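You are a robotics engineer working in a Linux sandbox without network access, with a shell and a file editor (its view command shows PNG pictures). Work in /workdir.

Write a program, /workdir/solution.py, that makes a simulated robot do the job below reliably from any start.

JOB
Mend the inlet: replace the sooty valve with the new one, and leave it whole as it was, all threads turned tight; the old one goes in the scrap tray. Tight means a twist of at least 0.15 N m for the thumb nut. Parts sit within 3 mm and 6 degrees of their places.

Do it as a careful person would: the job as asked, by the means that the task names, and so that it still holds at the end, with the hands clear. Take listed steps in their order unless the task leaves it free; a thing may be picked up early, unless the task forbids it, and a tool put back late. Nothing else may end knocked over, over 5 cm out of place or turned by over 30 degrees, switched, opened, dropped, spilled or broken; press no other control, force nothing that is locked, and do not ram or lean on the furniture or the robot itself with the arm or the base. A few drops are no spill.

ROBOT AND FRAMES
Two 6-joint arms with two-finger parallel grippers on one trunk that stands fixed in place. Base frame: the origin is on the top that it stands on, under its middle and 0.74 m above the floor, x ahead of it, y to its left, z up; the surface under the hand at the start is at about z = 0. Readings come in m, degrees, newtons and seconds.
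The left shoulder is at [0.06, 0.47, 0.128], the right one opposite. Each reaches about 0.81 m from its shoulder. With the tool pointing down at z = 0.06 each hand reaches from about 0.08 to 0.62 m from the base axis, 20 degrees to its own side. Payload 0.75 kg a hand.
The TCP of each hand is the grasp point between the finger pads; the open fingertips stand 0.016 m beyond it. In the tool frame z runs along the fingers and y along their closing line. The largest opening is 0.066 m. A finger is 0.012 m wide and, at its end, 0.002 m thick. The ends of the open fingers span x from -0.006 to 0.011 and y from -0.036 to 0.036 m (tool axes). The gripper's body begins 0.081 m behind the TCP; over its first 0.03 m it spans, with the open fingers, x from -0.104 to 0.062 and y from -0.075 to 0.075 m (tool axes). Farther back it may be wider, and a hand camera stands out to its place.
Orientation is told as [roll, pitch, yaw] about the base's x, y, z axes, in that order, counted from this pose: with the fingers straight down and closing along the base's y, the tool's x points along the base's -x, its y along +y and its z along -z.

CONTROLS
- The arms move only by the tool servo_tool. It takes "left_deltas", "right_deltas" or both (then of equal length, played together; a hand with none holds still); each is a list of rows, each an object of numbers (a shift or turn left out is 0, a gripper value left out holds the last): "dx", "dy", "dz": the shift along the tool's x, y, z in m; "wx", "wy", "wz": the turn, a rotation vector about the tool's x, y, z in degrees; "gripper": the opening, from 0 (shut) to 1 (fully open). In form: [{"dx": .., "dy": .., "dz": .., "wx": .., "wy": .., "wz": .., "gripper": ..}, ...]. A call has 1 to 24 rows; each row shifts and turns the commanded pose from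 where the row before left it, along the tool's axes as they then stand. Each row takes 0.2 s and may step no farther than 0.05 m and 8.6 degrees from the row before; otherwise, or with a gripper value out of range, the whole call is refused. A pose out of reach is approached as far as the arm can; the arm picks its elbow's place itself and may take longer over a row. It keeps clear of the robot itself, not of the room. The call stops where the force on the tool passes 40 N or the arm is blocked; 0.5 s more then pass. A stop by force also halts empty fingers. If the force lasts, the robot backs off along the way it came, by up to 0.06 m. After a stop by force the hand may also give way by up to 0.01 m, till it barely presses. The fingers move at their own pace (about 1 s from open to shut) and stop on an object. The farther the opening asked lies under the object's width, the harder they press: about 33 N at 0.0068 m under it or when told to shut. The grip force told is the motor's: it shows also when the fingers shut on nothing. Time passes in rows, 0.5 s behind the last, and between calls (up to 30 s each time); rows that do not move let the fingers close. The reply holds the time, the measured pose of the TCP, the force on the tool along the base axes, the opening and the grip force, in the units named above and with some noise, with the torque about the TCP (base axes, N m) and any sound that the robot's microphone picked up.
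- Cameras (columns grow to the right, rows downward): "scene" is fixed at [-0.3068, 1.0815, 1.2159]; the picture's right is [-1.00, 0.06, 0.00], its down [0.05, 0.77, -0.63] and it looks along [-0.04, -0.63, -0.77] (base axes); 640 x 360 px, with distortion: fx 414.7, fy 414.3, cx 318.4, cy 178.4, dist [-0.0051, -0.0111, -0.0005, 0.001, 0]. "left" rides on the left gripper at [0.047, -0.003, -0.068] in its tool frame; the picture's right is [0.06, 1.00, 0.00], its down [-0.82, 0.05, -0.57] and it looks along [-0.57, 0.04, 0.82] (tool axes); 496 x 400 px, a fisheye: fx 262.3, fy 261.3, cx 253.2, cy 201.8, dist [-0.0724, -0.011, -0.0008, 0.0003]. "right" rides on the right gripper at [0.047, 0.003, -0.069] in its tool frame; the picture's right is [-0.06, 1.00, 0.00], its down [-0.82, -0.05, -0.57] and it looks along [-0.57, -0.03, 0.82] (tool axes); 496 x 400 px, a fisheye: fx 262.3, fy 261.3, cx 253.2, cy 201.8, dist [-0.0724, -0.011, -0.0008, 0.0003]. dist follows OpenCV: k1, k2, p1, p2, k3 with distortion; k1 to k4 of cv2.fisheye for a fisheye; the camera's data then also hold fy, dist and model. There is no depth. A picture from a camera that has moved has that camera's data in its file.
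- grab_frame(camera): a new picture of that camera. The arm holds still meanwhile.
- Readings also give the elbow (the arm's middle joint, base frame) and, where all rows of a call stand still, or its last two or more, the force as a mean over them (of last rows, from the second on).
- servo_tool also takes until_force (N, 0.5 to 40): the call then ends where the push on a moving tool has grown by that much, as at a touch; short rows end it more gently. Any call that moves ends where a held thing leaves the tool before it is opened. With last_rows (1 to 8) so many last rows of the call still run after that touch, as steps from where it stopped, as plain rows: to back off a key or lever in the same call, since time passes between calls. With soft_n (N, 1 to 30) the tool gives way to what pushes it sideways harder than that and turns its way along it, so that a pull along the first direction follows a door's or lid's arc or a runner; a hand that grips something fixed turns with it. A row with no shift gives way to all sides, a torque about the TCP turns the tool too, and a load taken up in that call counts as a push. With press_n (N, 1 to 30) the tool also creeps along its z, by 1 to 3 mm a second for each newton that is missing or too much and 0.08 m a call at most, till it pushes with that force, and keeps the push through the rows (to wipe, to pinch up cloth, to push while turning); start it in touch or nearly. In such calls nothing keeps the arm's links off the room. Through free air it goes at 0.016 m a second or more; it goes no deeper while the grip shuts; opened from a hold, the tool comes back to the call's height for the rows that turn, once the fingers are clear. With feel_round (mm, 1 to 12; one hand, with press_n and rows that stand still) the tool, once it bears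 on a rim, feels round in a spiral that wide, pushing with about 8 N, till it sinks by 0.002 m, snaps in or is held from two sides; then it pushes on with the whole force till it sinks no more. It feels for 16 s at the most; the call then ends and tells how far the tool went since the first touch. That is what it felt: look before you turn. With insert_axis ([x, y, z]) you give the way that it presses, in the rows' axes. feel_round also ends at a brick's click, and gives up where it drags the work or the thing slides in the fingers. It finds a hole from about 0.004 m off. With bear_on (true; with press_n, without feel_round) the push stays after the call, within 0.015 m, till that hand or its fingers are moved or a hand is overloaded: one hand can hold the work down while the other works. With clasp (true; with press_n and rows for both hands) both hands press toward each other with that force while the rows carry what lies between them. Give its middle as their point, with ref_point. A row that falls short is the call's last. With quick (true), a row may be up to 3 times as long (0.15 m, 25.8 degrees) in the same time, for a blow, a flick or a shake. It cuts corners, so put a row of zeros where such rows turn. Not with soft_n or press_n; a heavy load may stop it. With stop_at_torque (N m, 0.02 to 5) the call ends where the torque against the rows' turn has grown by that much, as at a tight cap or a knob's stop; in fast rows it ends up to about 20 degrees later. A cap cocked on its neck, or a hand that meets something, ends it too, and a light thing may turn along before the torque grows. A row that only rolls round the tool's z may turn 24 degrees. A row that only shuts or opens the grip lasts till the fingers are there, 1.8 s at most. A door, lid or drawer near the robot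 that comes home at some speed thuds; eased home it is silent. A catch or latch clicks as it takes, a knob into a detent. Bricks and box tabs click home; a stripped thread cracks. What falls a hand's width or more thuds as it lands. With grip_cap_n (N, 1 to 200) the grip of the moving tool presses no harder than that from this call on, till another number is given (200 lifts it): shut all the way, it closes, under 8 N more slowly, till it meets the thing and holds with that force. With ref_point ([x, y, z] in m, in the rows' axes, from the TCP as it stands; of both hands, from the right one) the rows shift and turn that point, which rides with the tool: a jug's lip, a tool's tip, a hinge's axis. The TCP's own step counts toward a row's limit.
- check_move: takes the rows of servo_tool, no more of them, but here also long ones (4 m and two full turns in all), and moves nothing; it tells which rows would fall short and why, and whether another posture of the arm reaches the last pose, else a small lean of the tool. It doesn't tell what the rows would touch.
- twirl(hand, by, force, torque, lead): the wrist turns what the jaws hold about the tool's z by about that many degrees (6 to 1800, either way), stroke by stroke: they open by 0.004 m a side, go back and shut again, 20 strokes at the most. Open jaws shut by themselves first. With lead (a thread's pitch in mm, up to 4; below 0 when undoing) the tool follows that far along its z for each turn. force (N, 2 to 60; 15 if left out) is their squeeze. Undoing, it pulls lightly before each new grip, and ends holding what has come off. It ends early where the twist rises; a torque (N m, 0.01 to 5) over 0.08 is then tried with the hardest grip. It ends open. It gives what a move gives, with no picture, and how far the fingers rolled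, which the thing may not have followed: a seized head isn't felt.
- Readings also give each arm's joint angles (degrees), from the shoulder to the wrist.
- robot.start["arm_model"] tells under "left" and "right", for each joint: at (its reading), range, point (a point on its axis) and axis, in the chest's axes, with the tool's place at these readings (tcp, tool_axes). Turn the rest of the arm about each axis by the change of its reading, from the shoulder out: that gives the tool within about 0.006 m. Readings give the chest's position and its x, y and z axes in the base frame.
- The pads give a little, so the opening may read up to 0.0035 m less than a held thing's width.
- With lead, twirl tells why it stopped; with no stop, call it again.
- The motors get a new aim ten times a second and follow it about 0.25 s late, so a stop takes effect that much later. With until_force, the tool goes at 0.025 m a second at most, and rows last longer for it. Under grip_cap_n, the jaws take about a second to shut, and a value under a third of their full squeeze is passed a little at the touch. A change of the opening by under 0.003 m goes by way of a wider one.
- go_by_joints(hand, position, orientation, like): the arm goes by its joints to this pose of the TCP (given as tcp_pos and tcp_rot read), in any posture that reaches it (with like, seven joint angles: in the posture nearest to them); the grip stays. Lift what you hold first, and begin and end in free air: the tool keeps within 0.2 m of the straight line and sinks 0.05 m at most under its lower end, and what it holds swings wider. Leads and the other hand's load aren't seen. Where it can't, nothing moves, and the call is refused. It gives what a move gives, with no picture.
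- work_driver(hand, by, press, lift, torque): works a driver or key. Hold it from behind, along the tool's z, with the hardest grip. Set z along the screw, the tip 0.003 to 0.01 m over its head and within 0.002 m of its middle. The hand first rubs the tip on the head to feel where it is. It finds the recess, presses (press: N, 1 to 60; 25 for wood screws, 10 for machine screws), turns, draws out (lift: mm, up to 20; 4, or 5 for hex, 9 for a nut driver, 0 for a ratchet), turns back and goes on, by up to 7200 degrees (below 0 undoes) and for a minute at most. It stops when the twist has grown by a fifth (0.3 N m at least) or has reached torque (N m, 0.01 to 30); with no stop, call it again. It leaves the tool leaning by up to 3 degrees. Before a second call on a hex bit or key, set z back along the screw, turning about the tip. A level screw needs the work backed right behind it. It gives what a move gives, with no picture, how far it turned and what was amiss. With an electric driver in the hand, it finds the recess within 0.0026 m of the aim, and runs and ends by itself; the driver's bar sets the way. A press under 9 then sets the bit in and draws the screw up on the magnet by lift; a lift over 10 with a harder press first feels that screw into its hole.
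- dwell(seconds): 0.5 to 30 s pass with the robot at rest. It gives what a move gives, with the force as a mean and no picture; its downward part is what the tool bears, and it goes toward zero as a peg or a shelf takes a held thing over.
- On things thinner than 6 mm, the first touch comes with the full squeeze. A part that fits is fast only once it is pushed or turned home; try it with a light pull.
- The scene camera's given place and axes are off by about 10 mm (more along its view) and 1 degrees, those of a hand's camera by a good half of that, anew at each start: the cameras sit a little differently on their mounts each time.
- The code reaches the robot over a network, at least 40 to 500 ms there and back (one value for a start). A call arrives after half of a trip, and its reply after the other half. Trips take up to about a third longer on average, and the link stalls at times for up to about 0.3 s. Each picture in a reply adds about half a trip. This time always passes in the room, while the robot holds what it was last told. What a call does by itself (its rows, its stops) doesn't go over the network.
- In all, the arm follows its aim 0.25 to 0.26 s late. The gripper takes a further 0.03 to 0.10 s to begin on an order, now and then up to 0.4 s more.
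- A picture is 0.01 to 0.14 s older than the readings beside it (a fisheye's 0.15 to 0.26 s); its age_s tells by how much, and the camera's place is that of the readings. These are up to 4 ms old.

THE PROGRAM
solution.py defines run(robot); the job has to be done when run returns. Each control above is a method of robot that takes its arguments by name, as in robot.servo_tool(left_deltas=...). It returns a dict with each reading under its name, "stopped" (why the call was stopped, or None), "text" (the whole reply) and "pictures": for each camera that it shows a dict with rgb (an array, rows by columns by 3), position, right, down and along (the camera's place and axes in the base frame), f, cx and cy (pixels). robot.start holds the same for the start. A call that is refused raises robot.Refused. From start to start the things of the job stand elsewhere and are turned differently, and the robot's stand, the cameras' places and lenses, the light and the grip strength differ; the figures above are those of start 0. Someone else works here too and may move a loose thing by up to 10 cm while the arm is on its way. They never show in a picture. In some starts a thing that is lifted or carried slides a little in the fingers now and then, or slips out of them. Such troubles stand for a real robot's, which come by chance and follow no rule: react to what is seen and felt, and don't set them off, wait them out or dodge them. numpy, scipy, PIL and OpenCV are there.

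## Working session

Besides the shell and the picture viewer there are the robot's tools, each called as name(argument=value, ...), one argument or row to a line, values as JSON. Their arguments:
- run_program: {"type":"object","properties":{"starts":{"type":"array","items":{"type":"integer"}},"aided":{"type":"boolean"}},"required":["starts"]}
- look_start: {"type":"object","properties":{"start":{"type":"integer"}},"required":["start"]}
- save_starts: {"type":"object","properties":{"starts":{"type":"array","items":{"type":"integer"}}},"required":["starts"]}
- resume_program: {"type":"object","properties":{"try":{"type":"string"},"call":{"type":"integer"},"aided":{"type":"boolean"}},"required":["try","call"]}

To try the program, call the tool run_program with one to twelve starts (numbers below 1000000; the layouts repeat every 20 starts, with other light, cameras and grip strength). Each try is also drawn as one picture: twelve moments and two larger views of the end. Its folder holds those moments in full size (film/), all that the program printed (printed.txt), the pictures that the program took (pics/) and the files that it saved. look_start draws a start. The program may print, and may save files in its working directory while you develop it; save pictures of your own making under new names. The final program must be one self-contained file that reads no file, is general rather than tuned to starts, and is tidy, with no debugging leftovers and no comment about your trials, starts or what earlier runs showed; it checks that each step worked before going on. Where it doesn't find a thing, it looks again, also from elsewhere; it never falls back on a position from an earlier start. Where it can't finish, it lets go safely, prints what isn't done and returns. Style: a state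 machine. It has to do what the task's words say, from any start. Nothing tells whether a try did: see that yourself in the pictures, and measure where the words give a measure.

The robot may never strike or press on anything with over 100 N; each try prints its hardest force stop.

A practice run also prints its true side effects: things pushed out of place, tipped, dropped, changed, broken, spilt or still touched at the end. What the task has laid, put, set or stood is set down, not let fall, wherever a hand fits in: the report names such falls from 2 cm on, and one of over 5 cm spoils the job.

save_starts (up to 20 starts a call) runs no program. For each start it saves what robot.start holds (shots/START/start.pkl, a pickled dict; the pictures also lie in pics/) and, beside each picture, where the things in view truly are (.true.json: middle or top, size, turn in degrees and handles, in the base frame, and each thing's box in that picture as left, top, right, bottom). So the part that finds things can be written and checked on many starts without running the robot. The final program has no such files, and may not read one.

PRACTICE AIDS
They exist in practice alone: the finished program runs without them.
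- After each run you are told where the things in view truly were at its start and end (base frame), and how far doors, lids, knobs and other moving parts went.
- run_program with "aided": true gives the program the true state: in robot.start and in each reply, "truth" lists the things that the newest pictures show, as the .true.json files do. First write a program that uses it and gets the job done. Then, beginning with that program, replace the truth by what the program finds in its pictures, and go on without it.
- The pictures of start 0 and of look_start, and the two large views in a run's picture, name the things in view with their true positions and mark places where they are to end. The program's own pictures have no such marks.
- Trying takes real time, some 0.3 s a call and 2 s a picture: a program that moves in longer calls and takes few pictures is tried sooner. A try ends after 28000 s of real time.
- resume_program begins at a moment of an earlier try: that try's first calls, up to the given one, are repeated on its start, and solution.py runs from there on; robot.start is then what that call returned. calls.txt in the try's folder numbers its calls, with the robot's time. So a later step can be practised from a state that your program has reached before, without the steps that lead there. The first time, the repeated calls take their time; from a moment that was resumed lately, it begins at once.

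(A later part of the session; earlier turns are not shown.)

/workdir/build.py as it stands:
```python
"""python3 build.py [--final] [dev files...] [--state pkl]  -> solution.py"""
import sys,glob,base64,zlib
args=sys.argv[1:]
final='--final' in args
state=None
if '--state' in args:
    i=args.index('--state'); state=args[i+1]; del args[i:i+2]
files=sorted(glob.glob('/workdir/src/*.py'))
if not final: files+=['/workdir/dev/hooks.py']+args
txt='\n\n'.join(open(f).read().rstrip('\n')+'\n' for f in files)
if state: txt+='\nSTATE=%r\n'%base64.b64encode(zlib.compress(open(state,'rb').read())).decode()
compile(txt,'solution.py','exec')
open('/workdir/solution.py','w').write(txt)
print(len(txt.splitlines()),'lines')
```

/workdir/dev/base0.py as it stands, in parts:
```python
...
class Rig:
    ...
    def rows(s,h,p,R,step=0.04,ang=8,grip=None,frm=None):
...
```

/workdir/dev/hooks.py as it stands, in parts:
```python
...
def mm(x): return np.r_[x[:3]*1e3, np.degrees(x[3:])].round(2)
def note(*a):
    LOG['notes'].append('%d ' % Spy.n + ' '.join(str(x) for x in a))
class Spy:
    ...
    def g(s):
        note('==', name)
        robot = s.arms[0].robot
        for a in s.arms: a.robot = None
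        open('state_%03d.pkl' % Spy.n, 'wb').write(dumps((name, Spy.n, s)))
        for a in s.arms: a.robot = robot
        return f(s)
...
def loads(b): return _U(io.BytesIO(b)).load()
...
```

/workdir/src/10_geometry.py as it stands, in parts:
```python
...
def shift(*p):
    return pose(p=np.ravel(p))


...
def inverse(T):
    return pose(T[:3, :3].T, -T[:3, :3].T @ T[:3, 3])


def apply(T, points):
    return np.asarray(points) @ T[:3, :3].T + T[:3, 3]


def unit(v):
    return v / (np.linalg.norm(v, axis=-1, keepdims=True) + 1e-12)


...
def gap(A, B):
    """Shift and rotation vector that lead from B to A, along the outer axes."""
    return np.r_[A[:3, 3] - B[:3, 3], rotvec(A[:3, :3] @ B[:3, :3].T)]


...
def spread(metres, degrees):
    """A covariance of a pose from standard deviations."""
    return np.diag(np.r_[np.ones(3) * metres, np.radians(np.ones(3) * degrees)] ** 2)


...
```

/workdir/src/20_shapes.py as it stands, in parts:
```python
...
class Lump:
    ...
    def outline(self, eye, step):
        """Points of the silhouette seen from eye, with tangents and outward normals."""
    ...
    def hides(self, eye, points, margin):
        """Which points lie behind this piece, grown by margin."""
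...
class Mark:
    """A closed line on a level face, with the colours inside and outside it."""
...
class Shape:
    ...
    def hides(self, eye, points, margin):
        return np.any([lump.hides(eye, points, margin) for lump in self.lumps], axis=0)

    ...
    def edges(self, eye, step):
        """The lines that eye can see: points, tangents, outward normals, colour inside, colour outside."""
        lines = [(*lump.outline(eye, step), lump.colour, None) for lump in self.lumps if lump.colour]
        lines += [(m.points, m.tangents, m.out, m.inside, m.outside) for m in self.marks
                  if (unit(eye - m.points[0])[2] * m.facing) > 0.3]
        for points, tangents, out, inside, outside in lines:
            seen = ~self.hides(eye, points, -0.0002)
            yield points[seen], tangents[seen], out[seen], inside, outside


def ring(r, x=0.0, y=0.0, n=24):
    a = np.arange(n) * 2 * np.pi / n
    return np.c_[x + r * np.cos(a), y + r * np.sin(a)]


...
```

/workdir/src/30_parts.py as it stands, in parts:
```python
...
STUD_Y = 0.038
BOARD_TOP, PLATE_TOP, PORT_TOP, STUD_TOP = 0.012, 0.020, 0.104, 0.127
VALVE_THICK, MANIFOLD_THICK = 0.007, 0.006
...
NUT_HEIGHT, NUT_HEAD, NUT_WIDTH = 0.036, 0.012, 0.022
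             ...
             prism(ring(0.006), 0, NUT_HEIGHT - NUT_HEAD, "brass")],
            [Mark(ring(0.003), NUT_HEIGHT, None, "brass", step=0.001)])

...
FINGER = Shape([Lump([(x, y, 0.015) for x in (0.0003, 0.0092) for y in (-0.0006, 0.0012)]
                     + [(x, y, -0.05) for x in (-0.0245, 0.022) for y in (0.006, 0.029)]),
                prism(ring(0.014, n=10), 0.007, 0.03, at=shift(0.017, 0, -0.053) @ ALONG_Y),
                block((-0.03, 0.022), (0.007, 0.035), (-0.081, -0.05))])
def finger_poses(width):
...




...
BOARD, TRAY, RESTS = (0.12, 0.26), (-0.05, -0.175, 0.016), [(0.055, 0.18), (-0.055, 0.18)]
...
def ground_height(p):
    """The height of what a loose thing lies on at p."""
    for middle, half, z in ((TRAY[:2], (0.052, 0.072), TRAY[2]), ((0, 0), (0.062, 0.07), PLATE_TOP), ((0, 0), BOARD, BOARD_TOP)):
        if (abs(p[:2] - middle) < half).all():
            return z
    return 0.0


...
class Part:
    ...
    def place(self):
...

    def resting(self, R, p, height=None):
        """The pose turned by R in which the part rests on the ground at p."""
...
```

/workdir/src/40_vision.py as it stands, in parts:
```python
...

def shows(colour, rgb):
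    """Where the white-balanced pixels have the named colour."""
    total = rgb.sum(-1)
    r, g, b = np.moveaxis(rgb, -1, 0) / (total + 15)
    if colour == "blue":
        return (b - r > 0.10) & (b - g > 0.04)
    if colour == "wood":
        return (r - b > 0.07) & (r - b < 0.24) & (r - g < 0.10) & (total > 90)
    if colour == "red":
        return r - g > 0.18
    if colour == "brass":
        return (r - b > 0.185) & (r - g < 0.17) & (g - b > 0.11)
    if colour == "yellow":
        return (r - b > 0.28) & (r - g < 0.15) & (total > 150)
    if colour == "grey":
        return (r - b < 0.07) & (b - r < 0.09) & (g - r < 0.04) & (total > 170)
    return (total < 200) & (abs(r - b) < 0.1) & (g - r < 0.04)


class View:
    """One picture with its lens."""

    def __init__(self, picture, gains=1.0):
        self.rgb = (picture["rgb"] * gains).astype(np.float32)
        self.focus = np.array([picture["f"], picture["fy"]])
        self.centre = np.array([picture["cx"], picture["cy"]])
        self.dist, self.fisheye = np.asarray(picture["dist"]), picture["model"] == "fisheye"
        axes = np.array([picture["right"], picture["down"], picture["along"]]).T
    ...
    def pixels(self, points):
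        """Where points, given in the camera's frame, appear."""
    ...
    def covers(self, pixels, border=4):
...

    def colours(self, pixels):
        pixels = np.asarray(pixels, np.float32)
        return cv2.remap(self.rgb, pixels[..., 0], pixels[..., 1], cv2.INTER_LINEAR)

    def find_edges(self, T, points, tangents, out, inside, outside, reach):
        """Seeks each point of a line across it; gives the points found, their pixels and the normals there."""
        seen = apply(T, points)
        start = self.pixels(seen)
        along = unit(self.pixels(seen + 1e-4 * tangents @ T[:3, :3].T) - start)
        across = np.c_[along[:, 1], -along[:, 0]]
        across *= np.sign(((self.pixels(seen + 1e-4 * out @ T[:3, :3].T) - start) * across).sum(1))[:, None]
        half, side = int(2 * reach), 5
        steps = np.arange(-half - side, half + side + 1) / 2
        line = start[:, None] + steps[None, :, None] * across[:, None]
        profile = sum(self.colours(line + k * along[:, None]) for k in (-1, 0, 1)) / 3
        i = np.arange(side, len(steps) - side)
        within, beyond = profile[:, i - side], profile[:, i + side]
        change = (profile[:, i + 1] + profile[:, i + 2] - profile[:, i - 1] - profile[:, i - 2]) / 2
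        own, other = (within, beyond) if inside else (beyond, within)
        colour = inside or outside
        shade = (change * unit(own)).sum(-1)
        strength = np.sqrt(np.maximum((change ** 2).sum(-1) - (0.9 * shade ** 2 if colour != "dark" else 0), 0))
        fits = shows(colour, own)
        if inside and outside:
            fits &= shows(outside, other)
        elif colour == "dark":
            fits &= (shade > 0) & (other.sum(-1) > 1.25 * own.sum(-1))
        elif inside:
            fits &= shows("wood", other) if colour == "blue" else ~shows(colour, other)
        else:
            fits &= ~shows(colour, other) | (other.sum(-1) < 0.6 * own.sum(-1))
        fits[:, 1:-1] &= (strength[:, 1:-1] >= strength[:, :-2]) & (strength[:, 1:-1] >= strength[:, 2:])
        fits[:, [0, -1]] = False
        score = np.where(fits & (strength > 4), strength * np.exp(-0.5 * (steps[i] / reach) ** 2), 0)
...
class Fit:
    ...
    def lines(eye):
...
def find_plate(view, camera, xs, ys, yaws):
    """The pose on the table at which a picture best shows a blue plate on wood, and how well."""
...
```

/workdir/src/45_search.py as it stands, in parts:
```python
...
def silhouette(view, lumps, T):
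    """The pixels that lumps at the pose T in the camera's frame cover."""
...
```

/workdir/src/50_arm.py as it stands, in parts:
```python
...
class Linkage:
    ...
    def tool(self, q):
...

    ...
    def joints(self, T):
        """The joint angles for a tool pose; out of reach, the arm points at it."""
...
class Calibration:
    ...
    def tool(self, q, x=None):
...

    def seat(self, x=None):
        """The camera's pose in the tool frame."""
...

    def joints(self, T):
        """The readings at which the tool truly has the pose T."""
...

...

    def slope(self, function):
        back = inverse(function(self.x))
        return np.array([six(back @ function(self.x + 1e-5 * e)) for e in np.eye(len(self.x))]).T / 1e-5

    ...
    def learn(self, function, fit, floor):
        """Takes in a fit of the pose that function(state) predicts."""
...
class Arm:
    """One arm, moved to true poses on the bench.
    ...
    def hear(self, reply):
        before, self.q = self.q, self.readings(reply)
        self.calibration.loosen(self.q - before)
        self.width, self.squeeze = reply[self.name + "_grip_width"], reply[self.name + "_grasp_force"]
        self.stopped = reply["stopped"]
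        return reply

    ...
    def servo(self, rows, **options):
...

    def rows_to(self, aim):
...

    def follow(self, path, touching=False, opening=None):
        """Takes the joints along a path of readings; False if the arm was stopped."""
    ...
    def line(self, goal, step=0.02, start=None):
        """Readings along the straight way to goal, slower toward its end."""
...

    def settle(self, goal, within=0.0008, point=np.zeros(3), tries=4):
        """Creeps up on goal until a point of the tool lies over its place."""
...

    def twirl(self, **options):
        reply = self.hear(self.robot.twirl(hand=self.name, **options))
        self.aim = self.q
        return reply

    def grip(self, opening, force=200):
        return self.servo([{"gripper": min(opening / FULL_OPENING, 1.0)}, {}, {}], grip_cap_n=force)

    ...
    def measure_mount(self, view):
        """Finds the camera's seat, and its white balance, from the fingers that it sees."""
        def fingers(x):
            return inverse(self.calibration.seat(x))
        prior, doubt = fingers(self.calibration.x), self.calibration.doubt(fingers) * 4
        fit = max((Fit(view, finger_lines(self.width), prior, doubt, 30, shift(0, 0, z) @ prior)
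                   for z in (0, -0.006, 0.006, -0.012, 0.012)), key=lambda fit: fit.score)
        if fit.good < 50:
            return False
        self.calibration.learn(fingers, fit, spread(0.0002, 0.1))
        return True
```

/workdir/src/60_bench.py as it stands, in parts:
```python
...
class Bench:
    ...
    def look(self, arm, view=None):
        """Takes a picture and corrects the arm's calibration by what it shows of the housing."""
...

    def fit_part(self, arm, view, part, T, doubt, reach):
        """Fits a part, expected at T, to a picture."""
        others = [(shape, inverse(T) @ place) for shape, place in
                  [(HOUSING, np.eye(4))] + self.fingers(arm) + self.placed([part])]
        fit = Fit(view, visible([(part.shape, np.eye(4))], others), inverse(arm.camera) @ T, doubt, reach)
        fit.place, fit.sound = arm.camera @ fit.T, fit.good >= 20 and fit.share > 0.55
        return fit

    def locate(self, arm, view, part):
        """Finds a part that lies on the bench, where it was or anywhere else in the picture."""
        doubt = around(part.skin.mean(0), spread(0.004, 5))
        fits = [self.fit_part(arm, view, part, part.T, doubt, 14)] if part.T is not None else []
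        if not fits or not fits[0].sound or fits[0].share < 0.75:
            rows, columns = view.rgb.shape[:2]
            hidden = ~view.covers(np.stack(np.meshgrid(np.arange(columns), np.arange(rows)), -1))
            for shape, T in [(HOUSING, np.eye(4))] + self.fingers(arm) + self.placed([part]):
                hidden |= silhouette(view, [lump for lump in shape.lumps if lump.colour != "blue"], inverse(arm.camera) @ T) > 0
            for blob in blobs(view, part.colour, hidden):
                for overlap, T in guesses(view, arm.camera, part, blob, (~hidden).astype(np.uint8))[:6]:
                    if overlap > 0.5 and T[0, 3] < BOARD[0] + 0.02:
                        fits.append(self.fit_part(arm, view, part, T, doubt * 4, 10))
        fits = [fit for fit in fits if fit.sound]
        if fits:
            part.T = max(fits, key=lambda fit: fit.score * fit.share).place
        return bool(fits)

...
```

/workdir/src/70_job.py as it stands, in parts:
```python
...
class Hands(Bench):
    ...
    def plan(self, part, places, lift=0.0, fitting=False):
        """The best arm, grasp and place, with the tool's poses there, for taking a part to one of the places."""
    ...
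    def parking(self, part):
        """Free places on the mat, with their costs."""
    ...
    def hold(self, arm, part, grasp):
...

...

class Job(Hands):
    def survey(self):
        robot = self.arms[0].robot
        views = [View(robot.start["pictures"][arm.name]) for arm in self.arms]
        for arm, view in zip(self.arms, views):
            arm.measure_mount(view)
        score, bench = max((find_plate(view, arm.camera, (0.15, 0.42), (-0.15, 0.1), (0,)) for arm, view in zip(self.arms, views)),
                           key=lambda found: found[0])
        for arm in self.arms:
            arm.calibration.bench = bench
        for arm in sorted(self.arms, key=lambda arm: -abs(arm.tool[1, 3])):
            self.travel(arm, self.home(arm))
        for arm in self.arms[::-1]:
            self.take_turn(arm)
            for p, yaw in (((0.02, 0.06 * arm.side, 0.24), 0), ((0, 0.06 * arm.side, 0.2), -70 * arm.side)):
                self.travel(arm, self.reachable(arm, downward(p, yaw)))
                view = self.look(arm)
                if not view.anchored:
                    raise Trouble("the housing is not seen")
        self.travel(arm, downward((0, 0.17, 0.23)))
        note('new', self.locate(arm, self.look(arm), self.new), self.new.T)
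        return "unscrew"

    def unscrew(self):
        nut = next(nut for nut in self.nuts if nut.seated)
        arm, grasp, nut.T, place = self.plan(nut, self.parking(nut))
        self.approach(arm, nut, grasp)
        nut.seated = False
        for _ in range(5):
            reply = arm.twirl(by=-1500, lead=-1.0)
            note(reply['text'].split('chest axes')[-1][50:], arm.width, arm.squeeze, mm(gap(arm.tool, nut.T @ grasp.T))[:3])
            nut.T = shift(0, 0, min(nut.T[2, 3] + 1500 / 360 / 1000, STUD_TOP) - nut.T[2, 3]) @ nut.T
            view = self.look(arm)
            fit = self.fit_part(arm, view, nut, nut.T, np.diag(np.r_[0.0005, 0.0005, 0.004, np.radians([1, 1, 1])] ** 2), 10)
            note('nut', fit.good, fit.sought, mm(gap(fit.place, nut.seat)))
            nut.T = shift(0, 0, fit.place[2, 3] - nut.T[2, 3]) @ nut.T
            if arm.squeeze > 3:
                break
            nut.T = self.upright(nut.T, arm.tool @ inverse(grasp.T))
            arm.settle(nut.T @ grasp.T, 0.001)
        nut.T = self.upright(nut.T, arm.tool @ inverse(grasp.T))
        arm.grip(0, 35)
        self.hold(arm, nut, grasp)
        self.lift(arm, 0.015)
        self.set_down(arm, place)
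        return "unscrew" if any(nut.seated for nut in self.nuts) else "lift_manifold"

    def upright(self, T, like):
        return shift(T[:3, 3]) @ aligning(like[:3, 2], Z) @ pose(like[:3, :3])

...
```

```bash
cd /workdir && sed -i 's/if (abs(p\[:2\] - middle) < half).all():/if (abs(np.subtract(p[:2], middle)) < half).all():/' src/30_parts.py && cat runs/007_start0/notes.txt && cat > dev/off.py <<'EOF'
"""offline: from off import *; job,name=load('runs/007_start0/state_013.pkl')"""
import glob,sys,os
sys.path.insert(0,'/workdir/dev')
for _f in sorted(glob.glob('/workdir/src/*.py'))+['/workdir/dev/hooks.py']: exec(compile(open(_f).read(),_f,'exec'))
from mont import mont
def load(f):
    name,n,job=loads(open(f,'rb').read()); return job,name
def runlog(run):
    d=sorted(glob.glob('/workdir/runs/%s*'%run))[0]; L=pickle.load(open(d+'/log.pkl','rb'))
    num=lambda f:int(os.path.basename(f).split('_')[0])
    fs=[f for f in sorted(glob.glob(d+'/pics/*.png'),key=num) if num(f)>0]
    cs=[c for c in L['calls'] if c[1]=='grab_frame']; L['pics']={}
    for f,c in zip(fs[-len(cs):],cs):
        p=dict(list(c[3]['pictures'].values())[0]); p['rgb']=cv2.imread(f)[:,:,::-1].copy(); L['pics'][c[0]]=p
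    return L
def drawfit(v,fits,s=2,lines=None):
    im=cv2.resize(np.clip(v.rgb[:,:,::-1],0,255).astype(np.uint8),None,fx=s,fy=s,interpolation=cv2.INTER_CUBIC)
    for f in fits:
        if lines:
            for l in lines(inverse(f.T)[:3,3]):
                for a in v.pixels(apply(f.T,l[0])): cv2.circle(im,tuple(((a+.5)*s-.5).round().astype(int)),1,(255,0,255),-1)
        for a,e in zip(v.pixels(apply(f.T,f.points)),f.misses):
            cv2.circle(im,tuple(((a+.5)*s-.5).round().astype(int)),1,(0,255,0) if abs(e)<.7 else (0,255,255) if e>0 else (0,0,255),-1)
    return im
EOF
cat > dev/t8.py <<'EOF'
from off import *
job,name=load('runs/007_start0/state_013.pkl')
for p in job.nuts+[job.manifold,job.old]:
    t=time.time();arm,g,T,place=job.plan(p,job.parking(p) if p is not job.old else [(0,p.resting(np.eye(4),TRAY))]);print(p.name,arm.name,np.degrees(arm.joints(T@g.T)).round(),place[:3,3],np.degrees(arm.joints(place@g.T)).round(),time.time()-t)
    p.T=place;p.seated=False
EOF
python3 dev/t8.py && python3 build.py
```

```text
0 == survey
4 look r 179/274 corr [-2.07  5.63 -1.09 -1.51 -0.13 -0.47] at [ 0.017 -0.053  0.236]
6 look r 213/285 corr [-0.6  -0.13  0.38 -0.34 -0.11 -0.09] at [-0.001 -0.058  0.2  ]
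9 look l 195/292 corr [-8.88  6.18  0.2  -0.94 -0.1   0.98] at [0.006 0.079 0.229]
11 look l 229/307 corr [-0.11 -0.12 -0.49  0.07 -0.08  0.09] at [0.    0.06  0.194]
13 look l 167/236 corr [ 1.55  0.04  0.59  0.33  0.11 -0.06] at [0.001 0.171 0.233]
13   fit new valve 79/81 moved [-1.08  0.08  5.38 15.35  8.85 -8.29] tilt 10
13   fit new valve 81/81 moved [-0.61 -0.36  3.35 -2.16  5.84 -7.52] tilt 6
13   fit new valve 81/81 moved [ -1.13  -0.29   5.15 -22.8    4.72   8.48] tilt 7
13   fit new valve 81/81 moved [-0.73  0.08  3.35 -1.22  6.09  7.45] tilt 6
13   fit new valve 81/81 moved [-1.1   0.72  4.88 19.66  7.08  6.38] tilt 8
13   fit new valve 81/81 moved [ -0.85  -0.51   5.21 -23.29   1.77  -6.28] tilt 7
13 new True [[-0.1305 -0.9859  0.1045 -0.012 ]
 [ 0.9913 -0.1283  0.028   0.1592]
 [-0.0142  0.1072  0.9941  0.0414]
 [ 0.      0.      0.      1.    ]]
13 == unscrew
left nut right [65. 23. 73.  1. 82.  5.] [-0.165 -0.105  0.   ] [ 83.  -0. 131.   1.  47.  -7.] 0.32706713676452637
right nut right [61. 10. 93.  1. 76.  0.] [-0.165 -0.21   0.   ] [ 79. -19. 151.   1.  46. -12.] 0.10290408134460449
manifold right [64. 16. 86.  1. 77. 63.] [-0.1505  0.175   0.    ] [86. 50. 49.  1. 80. 85.] 0.10464763641357422
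sooty valve right [ 63.  18.  87.   1.  73. -27.] [-0.05  -0.175  0.042] [ 56.  -7. 134.   1.  52. -35.] 0.34224915504455566
1236 lines
```

run_program(
  starts=[0],
)

```text
start 0: the program ran to its end; ended at 441 s after 46 calls; force stops 0; side effects: rv nut is still touched; picture: runs/008_start0/film.png
truly, at the start (base frame, m): new valve middle [0.248, 0.078, 0.03], turned -173.0 degrees; inlet manifold middle [0.245, -0.08, 0.13], turned -90.0 degrees; thumb nut middle [0.26, -0.042, 0.135], turned -90.0 degrees; thumb nut middle [0.26, -0.118, 0.135], turned -90.0 degrees; sooty valve middle [0.26, -0.08, 0.094], turned -90.0 degrees; scrap tray top [0.21, -0.255, 0.016], turned -90.0 degrees; scrap tray middle [0.21, -0.255, 0.027], turned -90.0 degrees; inlet housing middle [0.26, -0.08, 0.07], turned -90.0 degrees; reed valve board middle [0.26, -0.08, 0.021], turned -90.0 degrees; reed valve leaflet middle [0.517, -0.046, 0.133], turned -91.0 degrees; workshop manual middle [0.505, -0.48, 0.009], turned -84.0 degrees
truly, at the end (base frame, m): new valve middle [0.243, 0.068, 0.03], turned -173.0 degrees; inlet manifold middle [0.24, -0.09, 0.13], turned -89.0 degrees; thumb nut middle [0.255, -0.052, 0.141], turned 148.0 degrees; thumb nut middle [0.255, -0.127, 0.135], turned -89.0 degrees; sooty valve middle [0.255, -0.09, 0.095], turned -89.0 degrees; scrap tray top [0.206, -0.264, 0.016], turned -90.0 degrees; inlet housing middle [0.255, -0.089, 0.07], turned -90.0 degrees; reed valve board middle [0.256, -0.089, 0.021], turned -90.0 degrees; scrap tray middle [0.206, -0.264, 0.027], turned -90.0 degrees; reed valve leaflet middle [0.517, -0.046, 0.133], turned -91.0 degrees
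Traceback (most recent call last):
  File "solution.py", line 1232, in run
    try: main(Spy(robot))
         ~~~~^^^^^^^^^^^^
  File "solution.py", line 1226, in main
    if not STATE: return _run(robot)
                         ~~~~^^^^^^^
  File "solution.py", line 1144, in run
    state = getattr(job, state)()
  File "solution.py", line 1198, in g
    return f(s)
  File "solution.py", line 1115, in unscrew
    self.lift(arm, 0.015)
    ~~~~~~~~~^^^^^^^^^^^^
  File "solution.py", line 1035, in lift
    self.check_hold(arm, self.look(arm))
    ~~~~~~~~~~~~~~~^^^^^^^^^^^^^^^^^^^^^
  File "solution.py", line 890, in check_hold
    raise Trouble(f"the {part.name} is not seen in the fingers")
<run_path>.Trouble: the left nut is not seen in the fingers

calls 46 pics 12 cpu 8
```

```bash
cd /workdir && sed -n '/== unscrew/,$p' runs/008_start0/notes.txt; python3 - <<'EOF'
import pickle
L=pickle.load(open('runs/008_start0/log.pkl','rb'))
for n,name,k,o in L['calls']:
    if name=='twirl': print(n,k,o['stopped'],o['right_tcp_pos'],o['right_tcp_rot'],o['right_grip_width'],o['right_force'],o['text'].split('right_elbow')[1][20:].replace('\n',' | '))
EOF
python3 dev/show.py 008 14-99 -c 4 -s 1
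```

```text
13 == unscrew
16 look r 192/324 corr [-1.12  0.07  0.86 -0.09  0.13 -0.17] at [0.    0.036 0.181]
20 0]]
fingers rolled: -494.0
strokes: 7 0.0323 0.1 [ 0.31  0.26 -0.46]
21 look r 131/203 corr [ 0.18 -0.02 -0.26 -0.06  0.03 -0.  ] at [0.    0.038 0.147]
21   fit left nut 47/72 moved [ 0.24  0.03 -2.94 -0.35  0.15 -0.05] tilt 0
21 nut 47 72 [ 0.24  0.03  1.22 -0.25  0.32 59.95]
24 0]]
fingers rolled: -537.0
strokes: 5 0.0661 0.0 [-1.27 -0.62 15.71]
25 look r 116/190 corr [ 0.09  0.03  0.05 -0.04  0.02  0.03] at [-0.001  0.037  0.165]
25   fit left nut 51/63 moved [ 0.07  0.04 -2.31 -0.5   0.42  0.15] tilt 1
25 nut 51 63 [   0.07    0.04    3.08   -0.73   -0.44 -141.9 ]
27 0]]
stopped: the force on the tool changed by as much as was asked; the commanded pose is now the measured one
fingers rolled: -480.0
strokes: 5 0.0657 0.0 [ 0.26  1.46 11.33]
28 look r 134/279 corr [ 0.92  1.54  0.47  0.25 -0.13 -0.11] at [0.001 0.041 0.163]
28   fit left nut 38/65 moved [-0.32 -0.13 -3.61  0.22  0.08  0.18] tilt 0
28 nut 38 65 [  -0.32   -0.13    3.64   -0.01    0.31 -145.22]
33 0]]
fingers rolled: -327.0
strokes: 3 0.0661 0.1 [-2.17 -1.41  0.39]
34 look r 115/212 corr [ 0.32  0.67 -0.31  0.02 -0.01 -0.02] at [-0.002  0.037  0.152]
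34   fit left nut 46/72 moved [ 0.1   0.01 -2.75  0.23  0.34 -0.06] tilt 0
34 nut 46 72 [  0.1    0.01   5.06   0.52  -0.2  153.53]
38 0]]
stopped: the force on the tool changed by as much as was asked; the commanded pose is now the measured one
fingers rolled: -210.0
strokes: 4 0.0654 0.1 [0.53 1.86 8.93]
39 look r 135/281 corr [ 1.2   2.    0.01  0.31 -0.15 -0.16] at [0.002 0.042 0.162]
39   fit left nut 31/66 moved [-0.14 -0.33 -3.5   0.49  0.3   0.01] tilt 1
39 nut 31 66 [  -0.14   -0.33    5.73   -0.21    0.74 -147.21]
46 look r 118/281 corr [ 2.03  1.84  0.69  0.51 -0.23 -0.18] at [-0.002  0.035  0.149]
46   fit left nut 22/56 moved [-0.55  0.34 -0.59  0.11  0.62  0.01] tilt 2
20 {'hand': 'right', 'by': -1500, 'lead': -1.0} None [0.2568, -0.0371, 0.1488] [-1.7, 0.8, -141.5] 0.0323 [-0.5, 0.2, -0.3] .3811] | chest position: [-0.0, -0.0001, 0.128] | chest axes: [[1.0, 0.0, 0.0], [0.0, 1.0, 0.0], [0.0, 0.0, 1.0]] | fingers rolled: -494.0 | strokes: 7
24 {'hand': 'right', 'by': -1500, 'lead': -1.0} None [0.2549, -0.0381, 0.1664] [-1.0, 0.9, -144.8] 0.0661 [-1.1, -1.4, -0.2] 821] | chest position: [-0.0, -0.0001, 0.128] | chest axes: [[1.0, 0.0, 0.0], [0.0, 1.0, 0.0], [0.0, 0.0, 1.0]] | fingers rolled: -537.0 | strokes: 5
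27 {'hand': 'right', 'by': -1500, 'lead': -1.0} the force on the tool changed by as much as was asked; the commanded pose is now the measured one [0.2564, -0.036, 0.164] [-2.4, -1.1, 154.3] 0.0657 [-0.3, -0.6, -1.6] .383] | chest position: [-0.0, -0.0001, 0.128] | chest axes: [[1.0, 0.0, 0.0], [0.0, 1.0, 0.0], [0.0, 0.0, 1.0]] | stopped: the force on the tool changed by as much as was asked; the commanded pose is now the measured one | fingers rolled: -480.0 | strokes: 5
33 {'hand': 'right', 'by': -1500, 'lead': -1.0} None [0.2531, -0.0403, 0.1528] [-0.2, -1.3, -146.5] 0.0661 [0.6, -0.5, -0.9] 0.378] | chest position: [-0.0, -0.0001, 0.128] | chest axes: [[1.0, 0.0, 0.0], [0.0, 1.0, 0.0], [0.0, 0.0, 1.0]] | fingers rolled: -327.0 | strokes: 3
38 {'hand': 'right', 'by': -1500, 'lead': -1.0} the force on the tool changed by as much as was asked; the commanded pose is now the measured one [0.2555, -0.0377, 0.1634] [-2.4, -0.9, 158.9] 0.0654 [-0.2, 0.9, -0.5] .384] | chest position: [-0.0, -0.0001, 0.128] | chest axes: [[1.0, 0.0, 0.0], [0.0, 1.0, 0.0], [0.0, 0.0, 1.0]] | stopped: the force on the tool changed by as much as was asked; the commanded pose is now the measured one | fingers rolled: -210.0 | strokes: 4
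```

View /workdir/tmp/m.png

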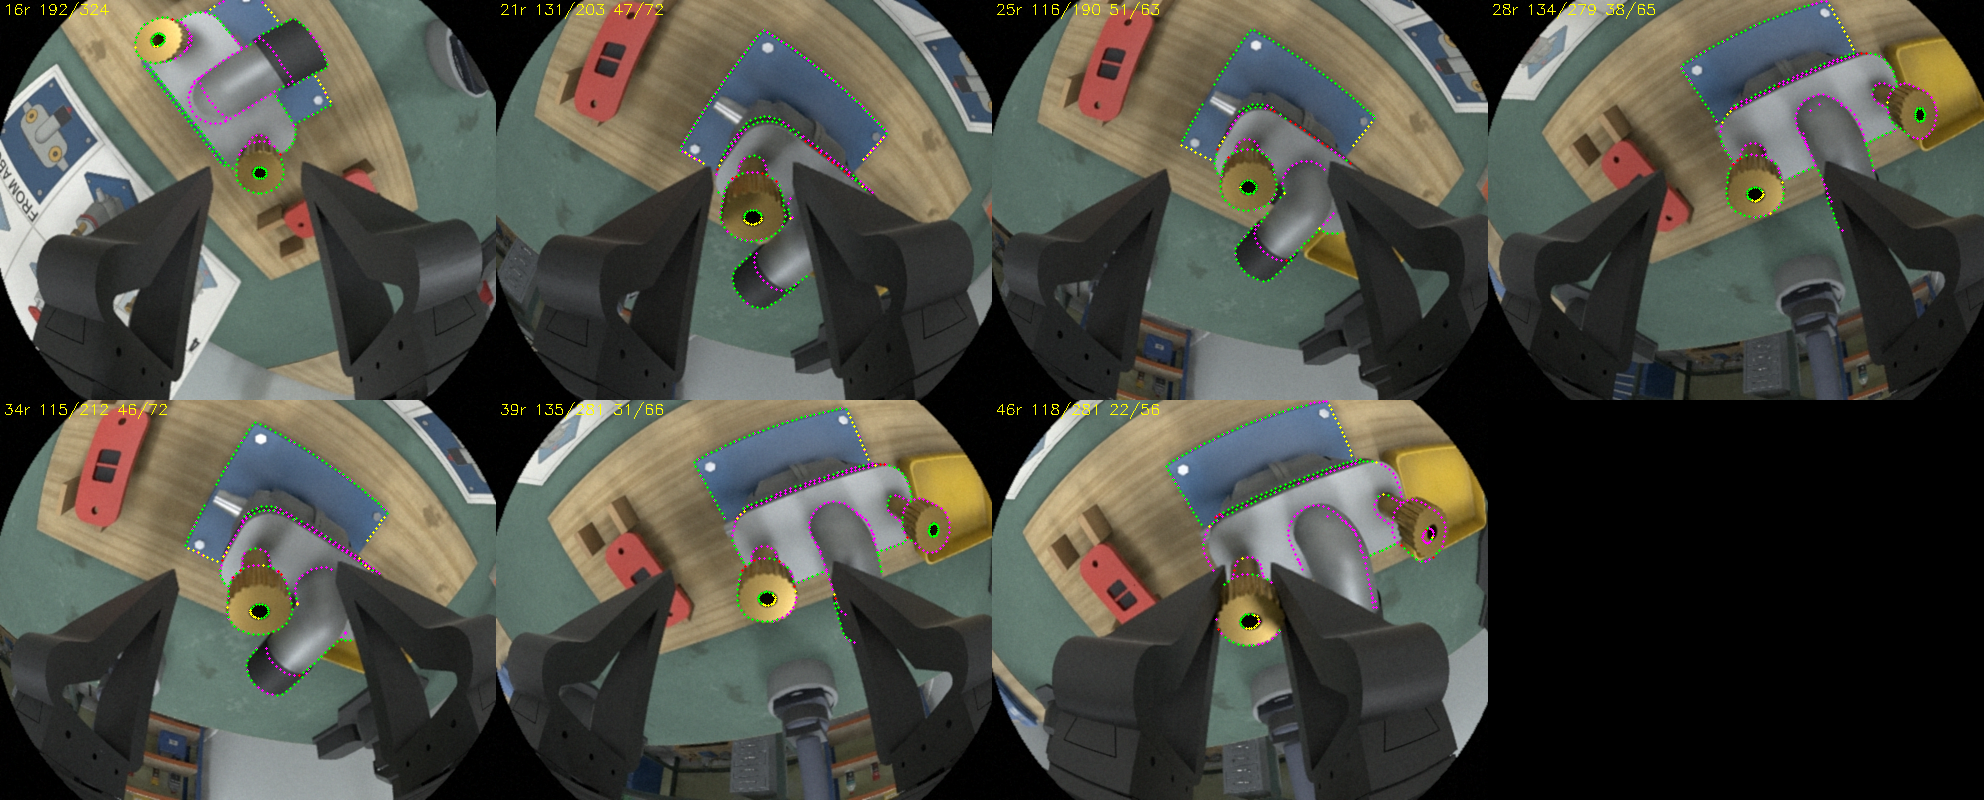

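```bash
cd /workdir && python3 dev/show.py 008 21 28 46 -c 3 -s 4.5 -k 180 120 330 270 -m 1 -o tmp/a.png && python3 dev/show.py 008 21 28 46 -c 3 -s 4.5 -k 180 120 330 270 -n -o tmp/b.png && python3 -c "
import cv2,numpy as np
cv2.imwrite('tmp/m.png',np.vstack([cv2.imread('tmp/a.png'),cv2.imread('tmp/b.png')]))
import sys;sys.path.insert(0,'dev')
from off import *
L=runlog('008');im=L['pics'][21]['rgb'].astype(float)
for y in(165,170,180,195,230):
    print(y,[tuple(im[y,x].astype(int).tolist()) for x in range(240,275,3)])
"
```

```text
165 [(134, 139, 139), (100, 92, 82), (98, 85, 62), (92, 75, 51), (85, 69, 41), (83, 70, 41), (81, 68, 38), (79, 67, 37), (69, 58, 36), (64, 55, 37), (63, 63, 55), (82, 87, 87)]
170 [(140, 141, 142), (89, 81, 63), (93, 74, 48), (84, 68, 38), (87, 71, 40), (85, 68, 40), (82, 69, 39), (79, 66, 39), (70, 59, 35), (60, 49, 31), (54, 51, 42), (107, 109, 110)]
180 [(80, 55, 25), (89, 64, 34), (90, 69, 35), (87, 66, 29), (94, 73, 36), (85, 64, 29), (91, 72, 39), (90, 71, 36), (96, 77, 46), (91, 68, 34), (92, 73, 40), (89, 70, 39)]
195 [(98, 77, 41), (75, 58, 27), (76, 64, 32), (74, 60, 29), (71, 58, 30), (73, 62, 29), (77, 62, 32), (85, 70, 38), (95, 80, 43), (104, 85, 45), (112, 94, 51), (97, 80, 42)]
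230 [(137, 118, 67), (134, 112, 64), (125, 108, 59), (127, 107, 58), (128, 107, 60), (123, 101, 56), (121, 102, 57), (121, 102, 58), (115, 96, 54), (109, 90, 48), (113, 94, 54), (109, 91, 51)]
```

View /workdir/tmp/m.png

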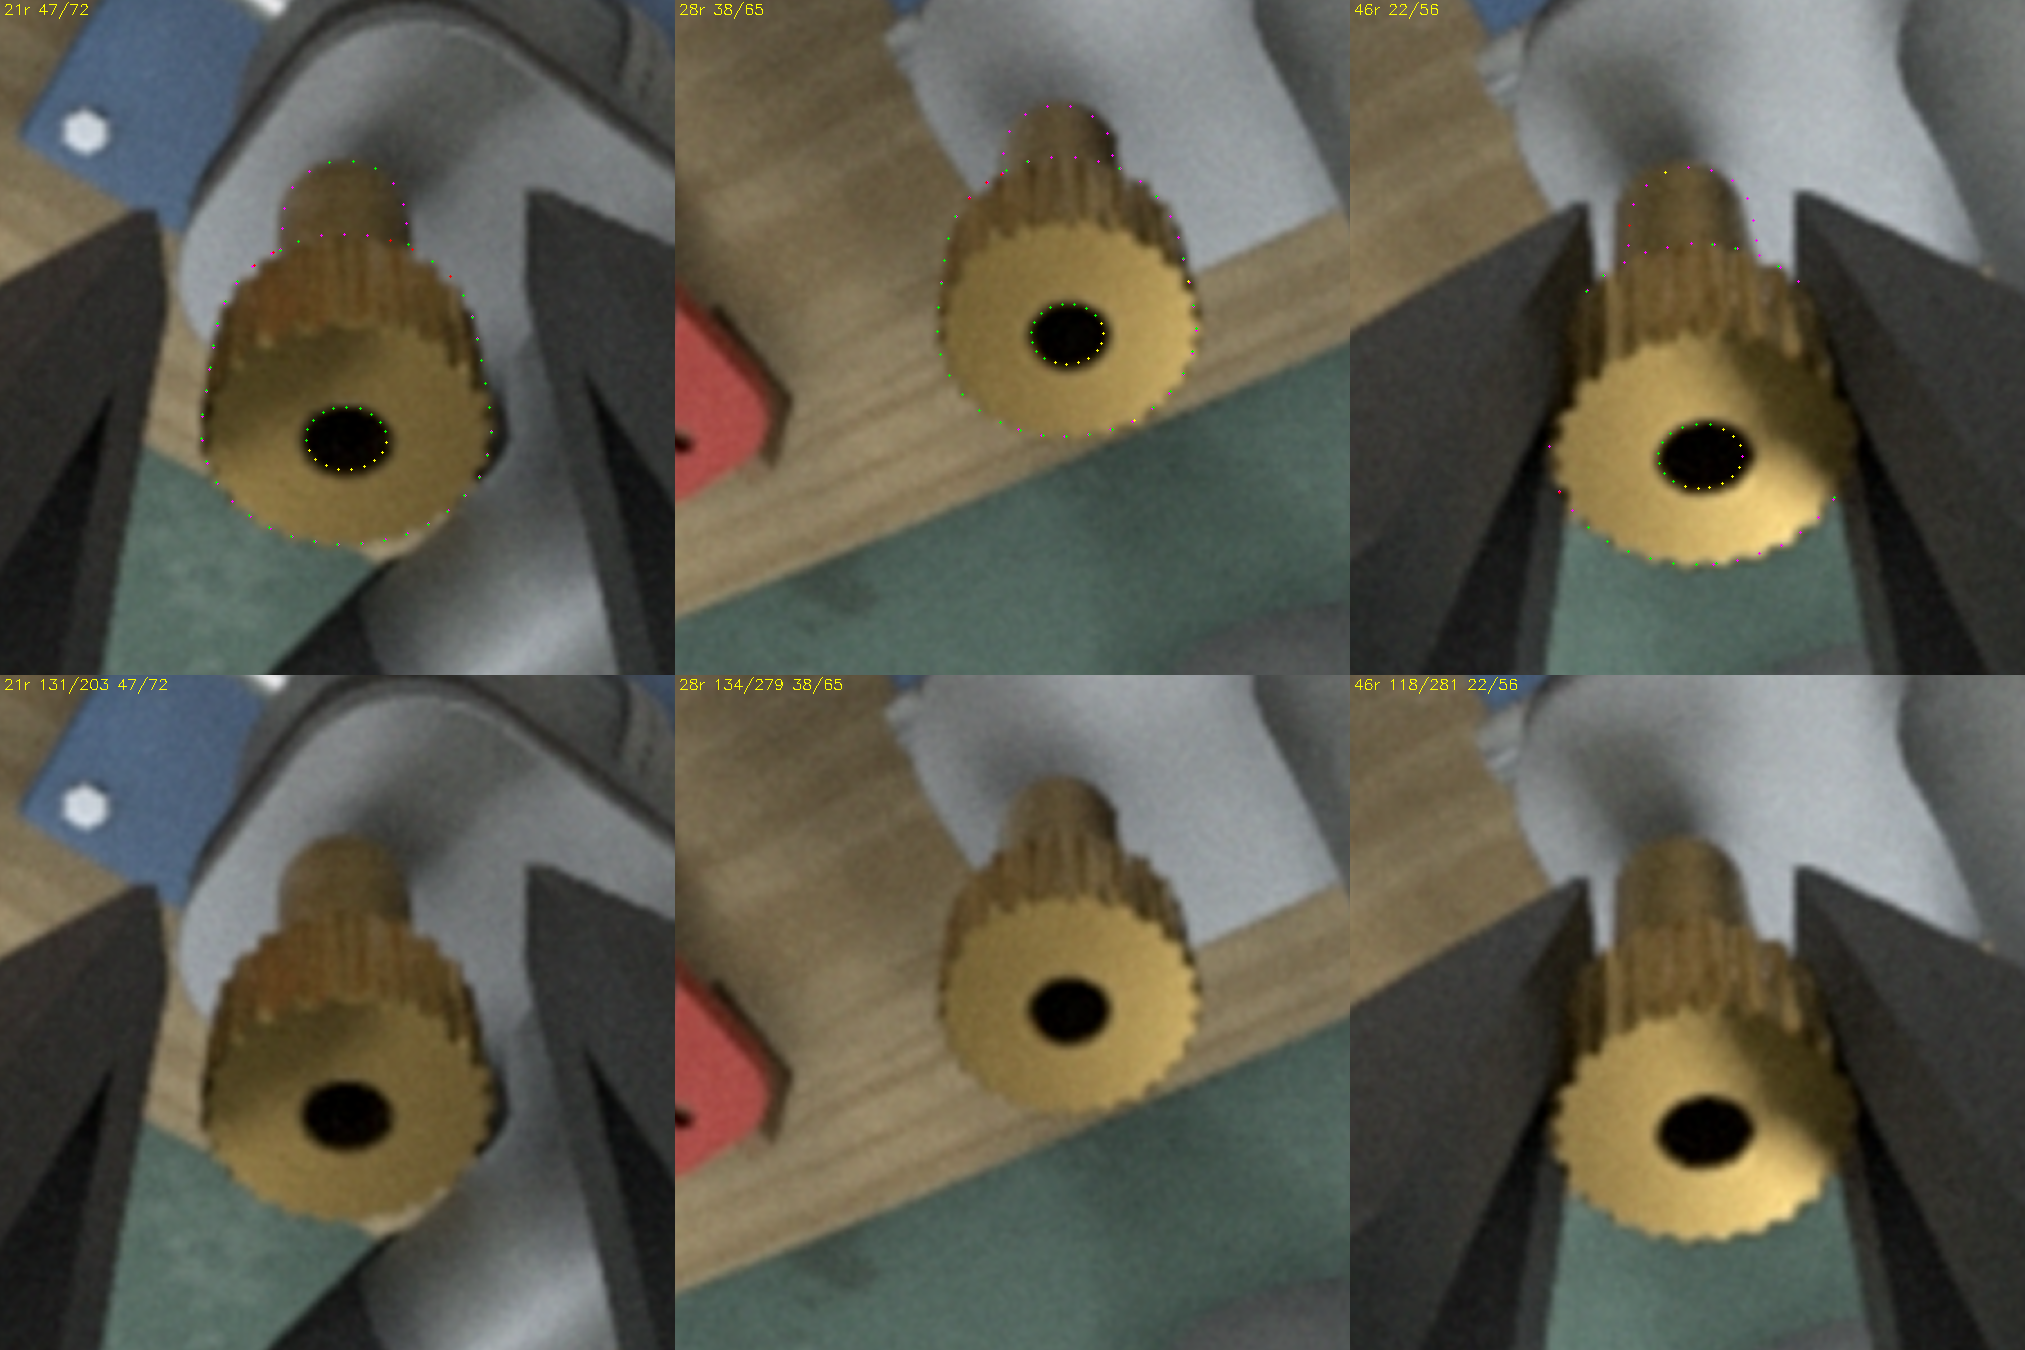

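```bash
cd /workdir && cat > dev/t9.py <<'EOF'
from off import *
import json
class Fake: pass
r=Fake();rows=[]
def ch(c): return np.array([c[0]-c[2],c[0]-c[1]])/(c.sum()+15)
for s in range(20):
    r.start=pickle.load(open(f'shots/{s}/start.pkl','rb'))
    for h in('left','right'):
        a=Arm(r,h);v=View(r.start['pictures'][h]);a.measure_mount(v)
        m=sum(silhouette(v,FINGER.lumps[:1],inverse(a.calibration.seat())@F) for F in finger_poses(a.width))
        P=np.array([(x,y,z) for z in np.linspace(-.03,0,10) for x,y in[(.012+z*-.1,.003-z*.3)]])
        px=np.vstack([v.pixels(apply(inverse(a.calibration.seat())@F,P)) for F in finger_poses(a.width)])
        m=cv2.erode(m,np.ones((9,9)))>0; m&=v.rgb.sum(-1)<220
        m&=v.covers(np.stack(np.meshgrid(np.arange(496),np.arange(400)),-1))
        f=np.median(v.rgb[m],0) ; f=v.rgb[m].mean(0)
        t=v.rgb.sum(-1);n=v.rgb/(t[...,None]+15);rb=n[...,0]-n[...,2];rg=n[...,0]-n[...,1]
        W=(rb>.05)&(rb<.22)&(rg<.09)&(t>200); M=(rg<-.035)&(n[...,1]>n[...,2]-.01)&(t>130)
        w=np.median(v.rgb[W],0);mat=np.median(v.rgb[M],0);g=f.mean()/f
        rows.append(np.r_[f,ch(f),ch(w),ch(w*g),ch(mat),ch(mat*g),w.sum(),mat.sum(),W.sum()])
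R=np.array(rows);R=R[R[:,-1]>3000];print(len(R));print(R.mean(0));print(R.std(0));print(R.min(0));print(R.max(0))
EOF
python3 dev/t9.py
```

```text
40
[   35.7706    37.4361    36.8359    -0.0091    -0.0138     0.1143     0.0369     0.1253     0.0537    -0.0427    -0.0681    -0.0337    -0.0536   337.8      241.1    27661.45  ]
[   5.5123    5.099     5.1149    0.021     0.0111    0.0153    0.0098    0.0091    0.005     0.0173    0.0091    0.0053    0.0031   39.6719   32.3402 4151.391 ]
[   23.1794    25.1597    24.9547    -0.0491    -0.0345     0.0807     0.0173     0.1027     0.0422    -0.0758    -0.0833    -0.0473    -0.06     257.       179.     19338.    ]
[   46.5702    47.2595    47.3227     0.0432     0.0136     0.1522     0.0604     0.1443     0.0627     0.0034    -0.0438    -0.0241    -0.0481   413.       300.     37395.    ]
```

```bash
cd /workdir && python3 - <<'EOF'
s=open('src/40_vision.py').read()
a=s.index('def shows(');b=s.index('class View')
s=s[:a]+'''def shows(colour, rgb, slack=0.0):
    """Where the white-balanced pixels have the named colour; slack from 0 to 1 admits paler ones."""
    total = rgb.sum(-1)
    r, g, b = np.moveaxis(rgb, -1, 0) / (total + 15)
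    if colour == "blue":
        return (b - r > 0.09 - 0.04 * slack) & (b - g > 0.035 - 0.02 * slack)
    if colour == "wood":
        return (r - b > 0.07) & (r - b < 0.24) & (r - g < 0.11) & (total > 90)
    if colour == "red":
        return r - g > 0.19 - 0.05 * slack
    if colour == "brass":
        return (r - b > 0.195 - 0.045 * slack) & (r - g < 0.18) & (g - b > 0.11 - 0.03 * slack)
    if colour == "grey":
        return (abs(r - b + 0.01) < 0.05 + 0.015 * slack) & (g - r < 0.028 + 0.008 * slack) & (total > 170 - 40 * slack)
    return (total < 190 + 40 * slack) & (abs(r - b - 0.02) < 0.08) & (g - r < 0.03 + 0.01 * slack)


'''+s[b:]
s=s.replace("half, side = int(2 * reach), 5","half, side = int(2 * reach), 6")
s=s.replace("fits = shows(colour, own)","fits = shows(colour, own, 1)")
s=s.replace("fits &= shows(outside, other)\n","fits &= shows(outside, other, 1)\n")
open('src/40_vision.py','w').write(s)

s=open('src/20_shapes.py').read()
a=s.index('        lines = [(*lump.outline');b=s.index('def ring(')
s=s[:a]+'''        lines = [(*lump.outline(eye, step), lump.colour, None, lump) for lump in self.lumps if lump.colour]
        lines += [(m.points, m.tangents, m.out, m.inside, m.outside, None) for m in self.marks
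                  if (unit(eye - m.points[0])[2] * m.facing) > 0.3]
        for points, tangents, out, inside, outside, own in lines:
            seen = ~self.hides(eye, points, -0.0002)
            for lump in self.lumps:
                if own and lump is not own and lump.colour == inside:
                    seen &= ~lump.hides(eye, eye + 3 * (points + 0.0008 * out - eye), 0)
            yield points[seen], tangents[seen], out[seen], inside, outside


'''+s[b:]
open('src/20_shapes.py','w').write(s)

s=open('src/30_parts.py').read()
s=s.replace('Mark(ring(0.003), NUT_HEIGHT','Mark(ring(0.0032), NUT_HEIGHT')
s=s.replace("0.012, 0.020, 0.104, 0.127","0.012, 0.021, 0.104, 0.127")
open('src/30_parts.py','w').write(s)

s=open('src/50_arm.py').read()
a=s.index('    def twirl(self');b=s.index('    def grip(self')
s=s[:a]+'''    def roll(self, to, step=22, **options):
        """Turns the last joint alone to an angle in degrees."""
        by = to - np.degrees(self.aim[5])
        n = int(np.ceil(abs(by) / step))
        self.aim = np.r_[self.aim[:5], np.radians(to)]
        return self.servo([{"wz": by / n} for _ in range(n)] + [{}, {}], **options)

'''+s[b:]
s=s.replace('''        self.stopped = reply["stopped"]
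''','''        self.stopped, self.twist = reply["stopped"], reply[self.name + "_moment"][2]
''')
s=s.replace('''        self.calibration.learn(fingers, fit, spread(0.0002, 0.1))
''','''        self.calibration.learn(fingers, fit, spread(0.0002, 0.1))
        mask = sum(silhouette(view, FINGER.lumps[:1], fit.T @ F) for F in finger_poses(self.width))
        black = view.rgb[(cv2.erode(mask, np.ones((9, 9))) > 0) & view.covered() & (view.rgb.sum(-1) < 220)].mean(0)
        self.gains = self.gains * black.mean() / black
''')
s=s.replace('''    def slope(self''','''    def unsettle(self, metres):
        """The board may have slid."""
        self.cov[self.BENCH, self.BENCH] += np.diag([metres, metres, 0, 0, 0, 4 * metres]) ** 2

    def slope(self''')
open('src/50_arm.py','w').write(s)

s=open('src/40_vision.py').read()
s=s.replace('''    def colours(self''','''    def covered(self):
        rows, columns = self.rgb.shape[:2]
        return self.covers(np.stack(np.meshgrid(np.arange(columns), np.arange(rows)), -1))

    def colours(self''')
open('src/40_vision.py','w').write(s)

s=open('src/60_bench.py').read()
s=s.replace('''            rows, columns = view.rgb.shape[:2]
            hidden = ~view.covers(np.stack(np.meshgrid(np.arange(columns), np.arange(rows)), -1))
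''','''            hidden = ~view.covered()
''')
s=s.replace('''    def fit_part(self''','''    def unsettle(self, metres=0.001):
        for arm in self.arms:
            arm.calibration.unsettle(metres)

    def fit_part(self''')
open('src/60_bench.py','w').write(s)

s=open('src/70_job.py').read()
a=s.index('        for _ in range(5):\n            reply = arm.twirl');b=s.index('        self.hold(arm, nut, grasp)')
s=s[:a]+'''        for stroke in range(18):
            arm.roll(SWING)
            nut.T = self.upright(nut.T, arm.tool @ inverse(grasp.T))
            if stroke % 3 == 2:
                self.unsettle()
                self.gauge(arm, nut)
            arm.settle(nut.T @ grasp.T, 0.0015)
            arm.grip(0, 30)
            note('grip', arm.width, arm.squeeze, mm(gap(arm.tool, nut.T @ grasp.T))[:3], arm.twist)
            arm.roll(-SWING)
            nut.T = shift(0, 0, PITCH * SWING / 180) @ nut.T
            before = arm.tool
            arm.follow(arm.line(shift(0, 0, 0.005) @ before, 0.003), touching=True)
            note('pull', stroke, mm(gap(arm.tool, before))[:3], arm.width, arm.twist, nut.T[2, 3].round(4))
            if arm.tool[2, 3] - before[2, 3] > 0.0035:
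                break
            arm.servo(arm.rows_to(arm.joints(before)))
            arm.grip(0.03)
        nut.T = shift(0, 0, arm.tool[2, 3] - before[2, 3]) @ self.upright(nut.T, arm.tool @ inverse(grasp.T))
'''+s[b:]
s=s.replace('''    def upright(self''','''    def gauge(self, arm, nut):
        """Measures how high a nut stands on its stud."""
        doubt = np.diag(np.r_[0.0004, 0.0004, 0.003, np.radians([0.5, 0.5, 0.5])] ** 2)
        fit = self.fit_part(arm, self.look(arm), nut, nut.T, doubt, 8)
        if fit.sound:
            nut.T = shift(0, 0, fit.place[2, 3] - nut.T[2, 3]) @ nut.T

    def upright(self''')
s=s.replace('''class Job(Hands):''','''SWING, PITCH = 150, 0.001


class Job(Hands):''')
s=s.replace("find_plate(view, arm.camera,","find_plate(View(robot.start['pictures'][arm.name], arm.gains), arm.camera,")
open('src/70_job.py','w').write(s)
EOF
python3 build.py
```

```text
1268 lines
```

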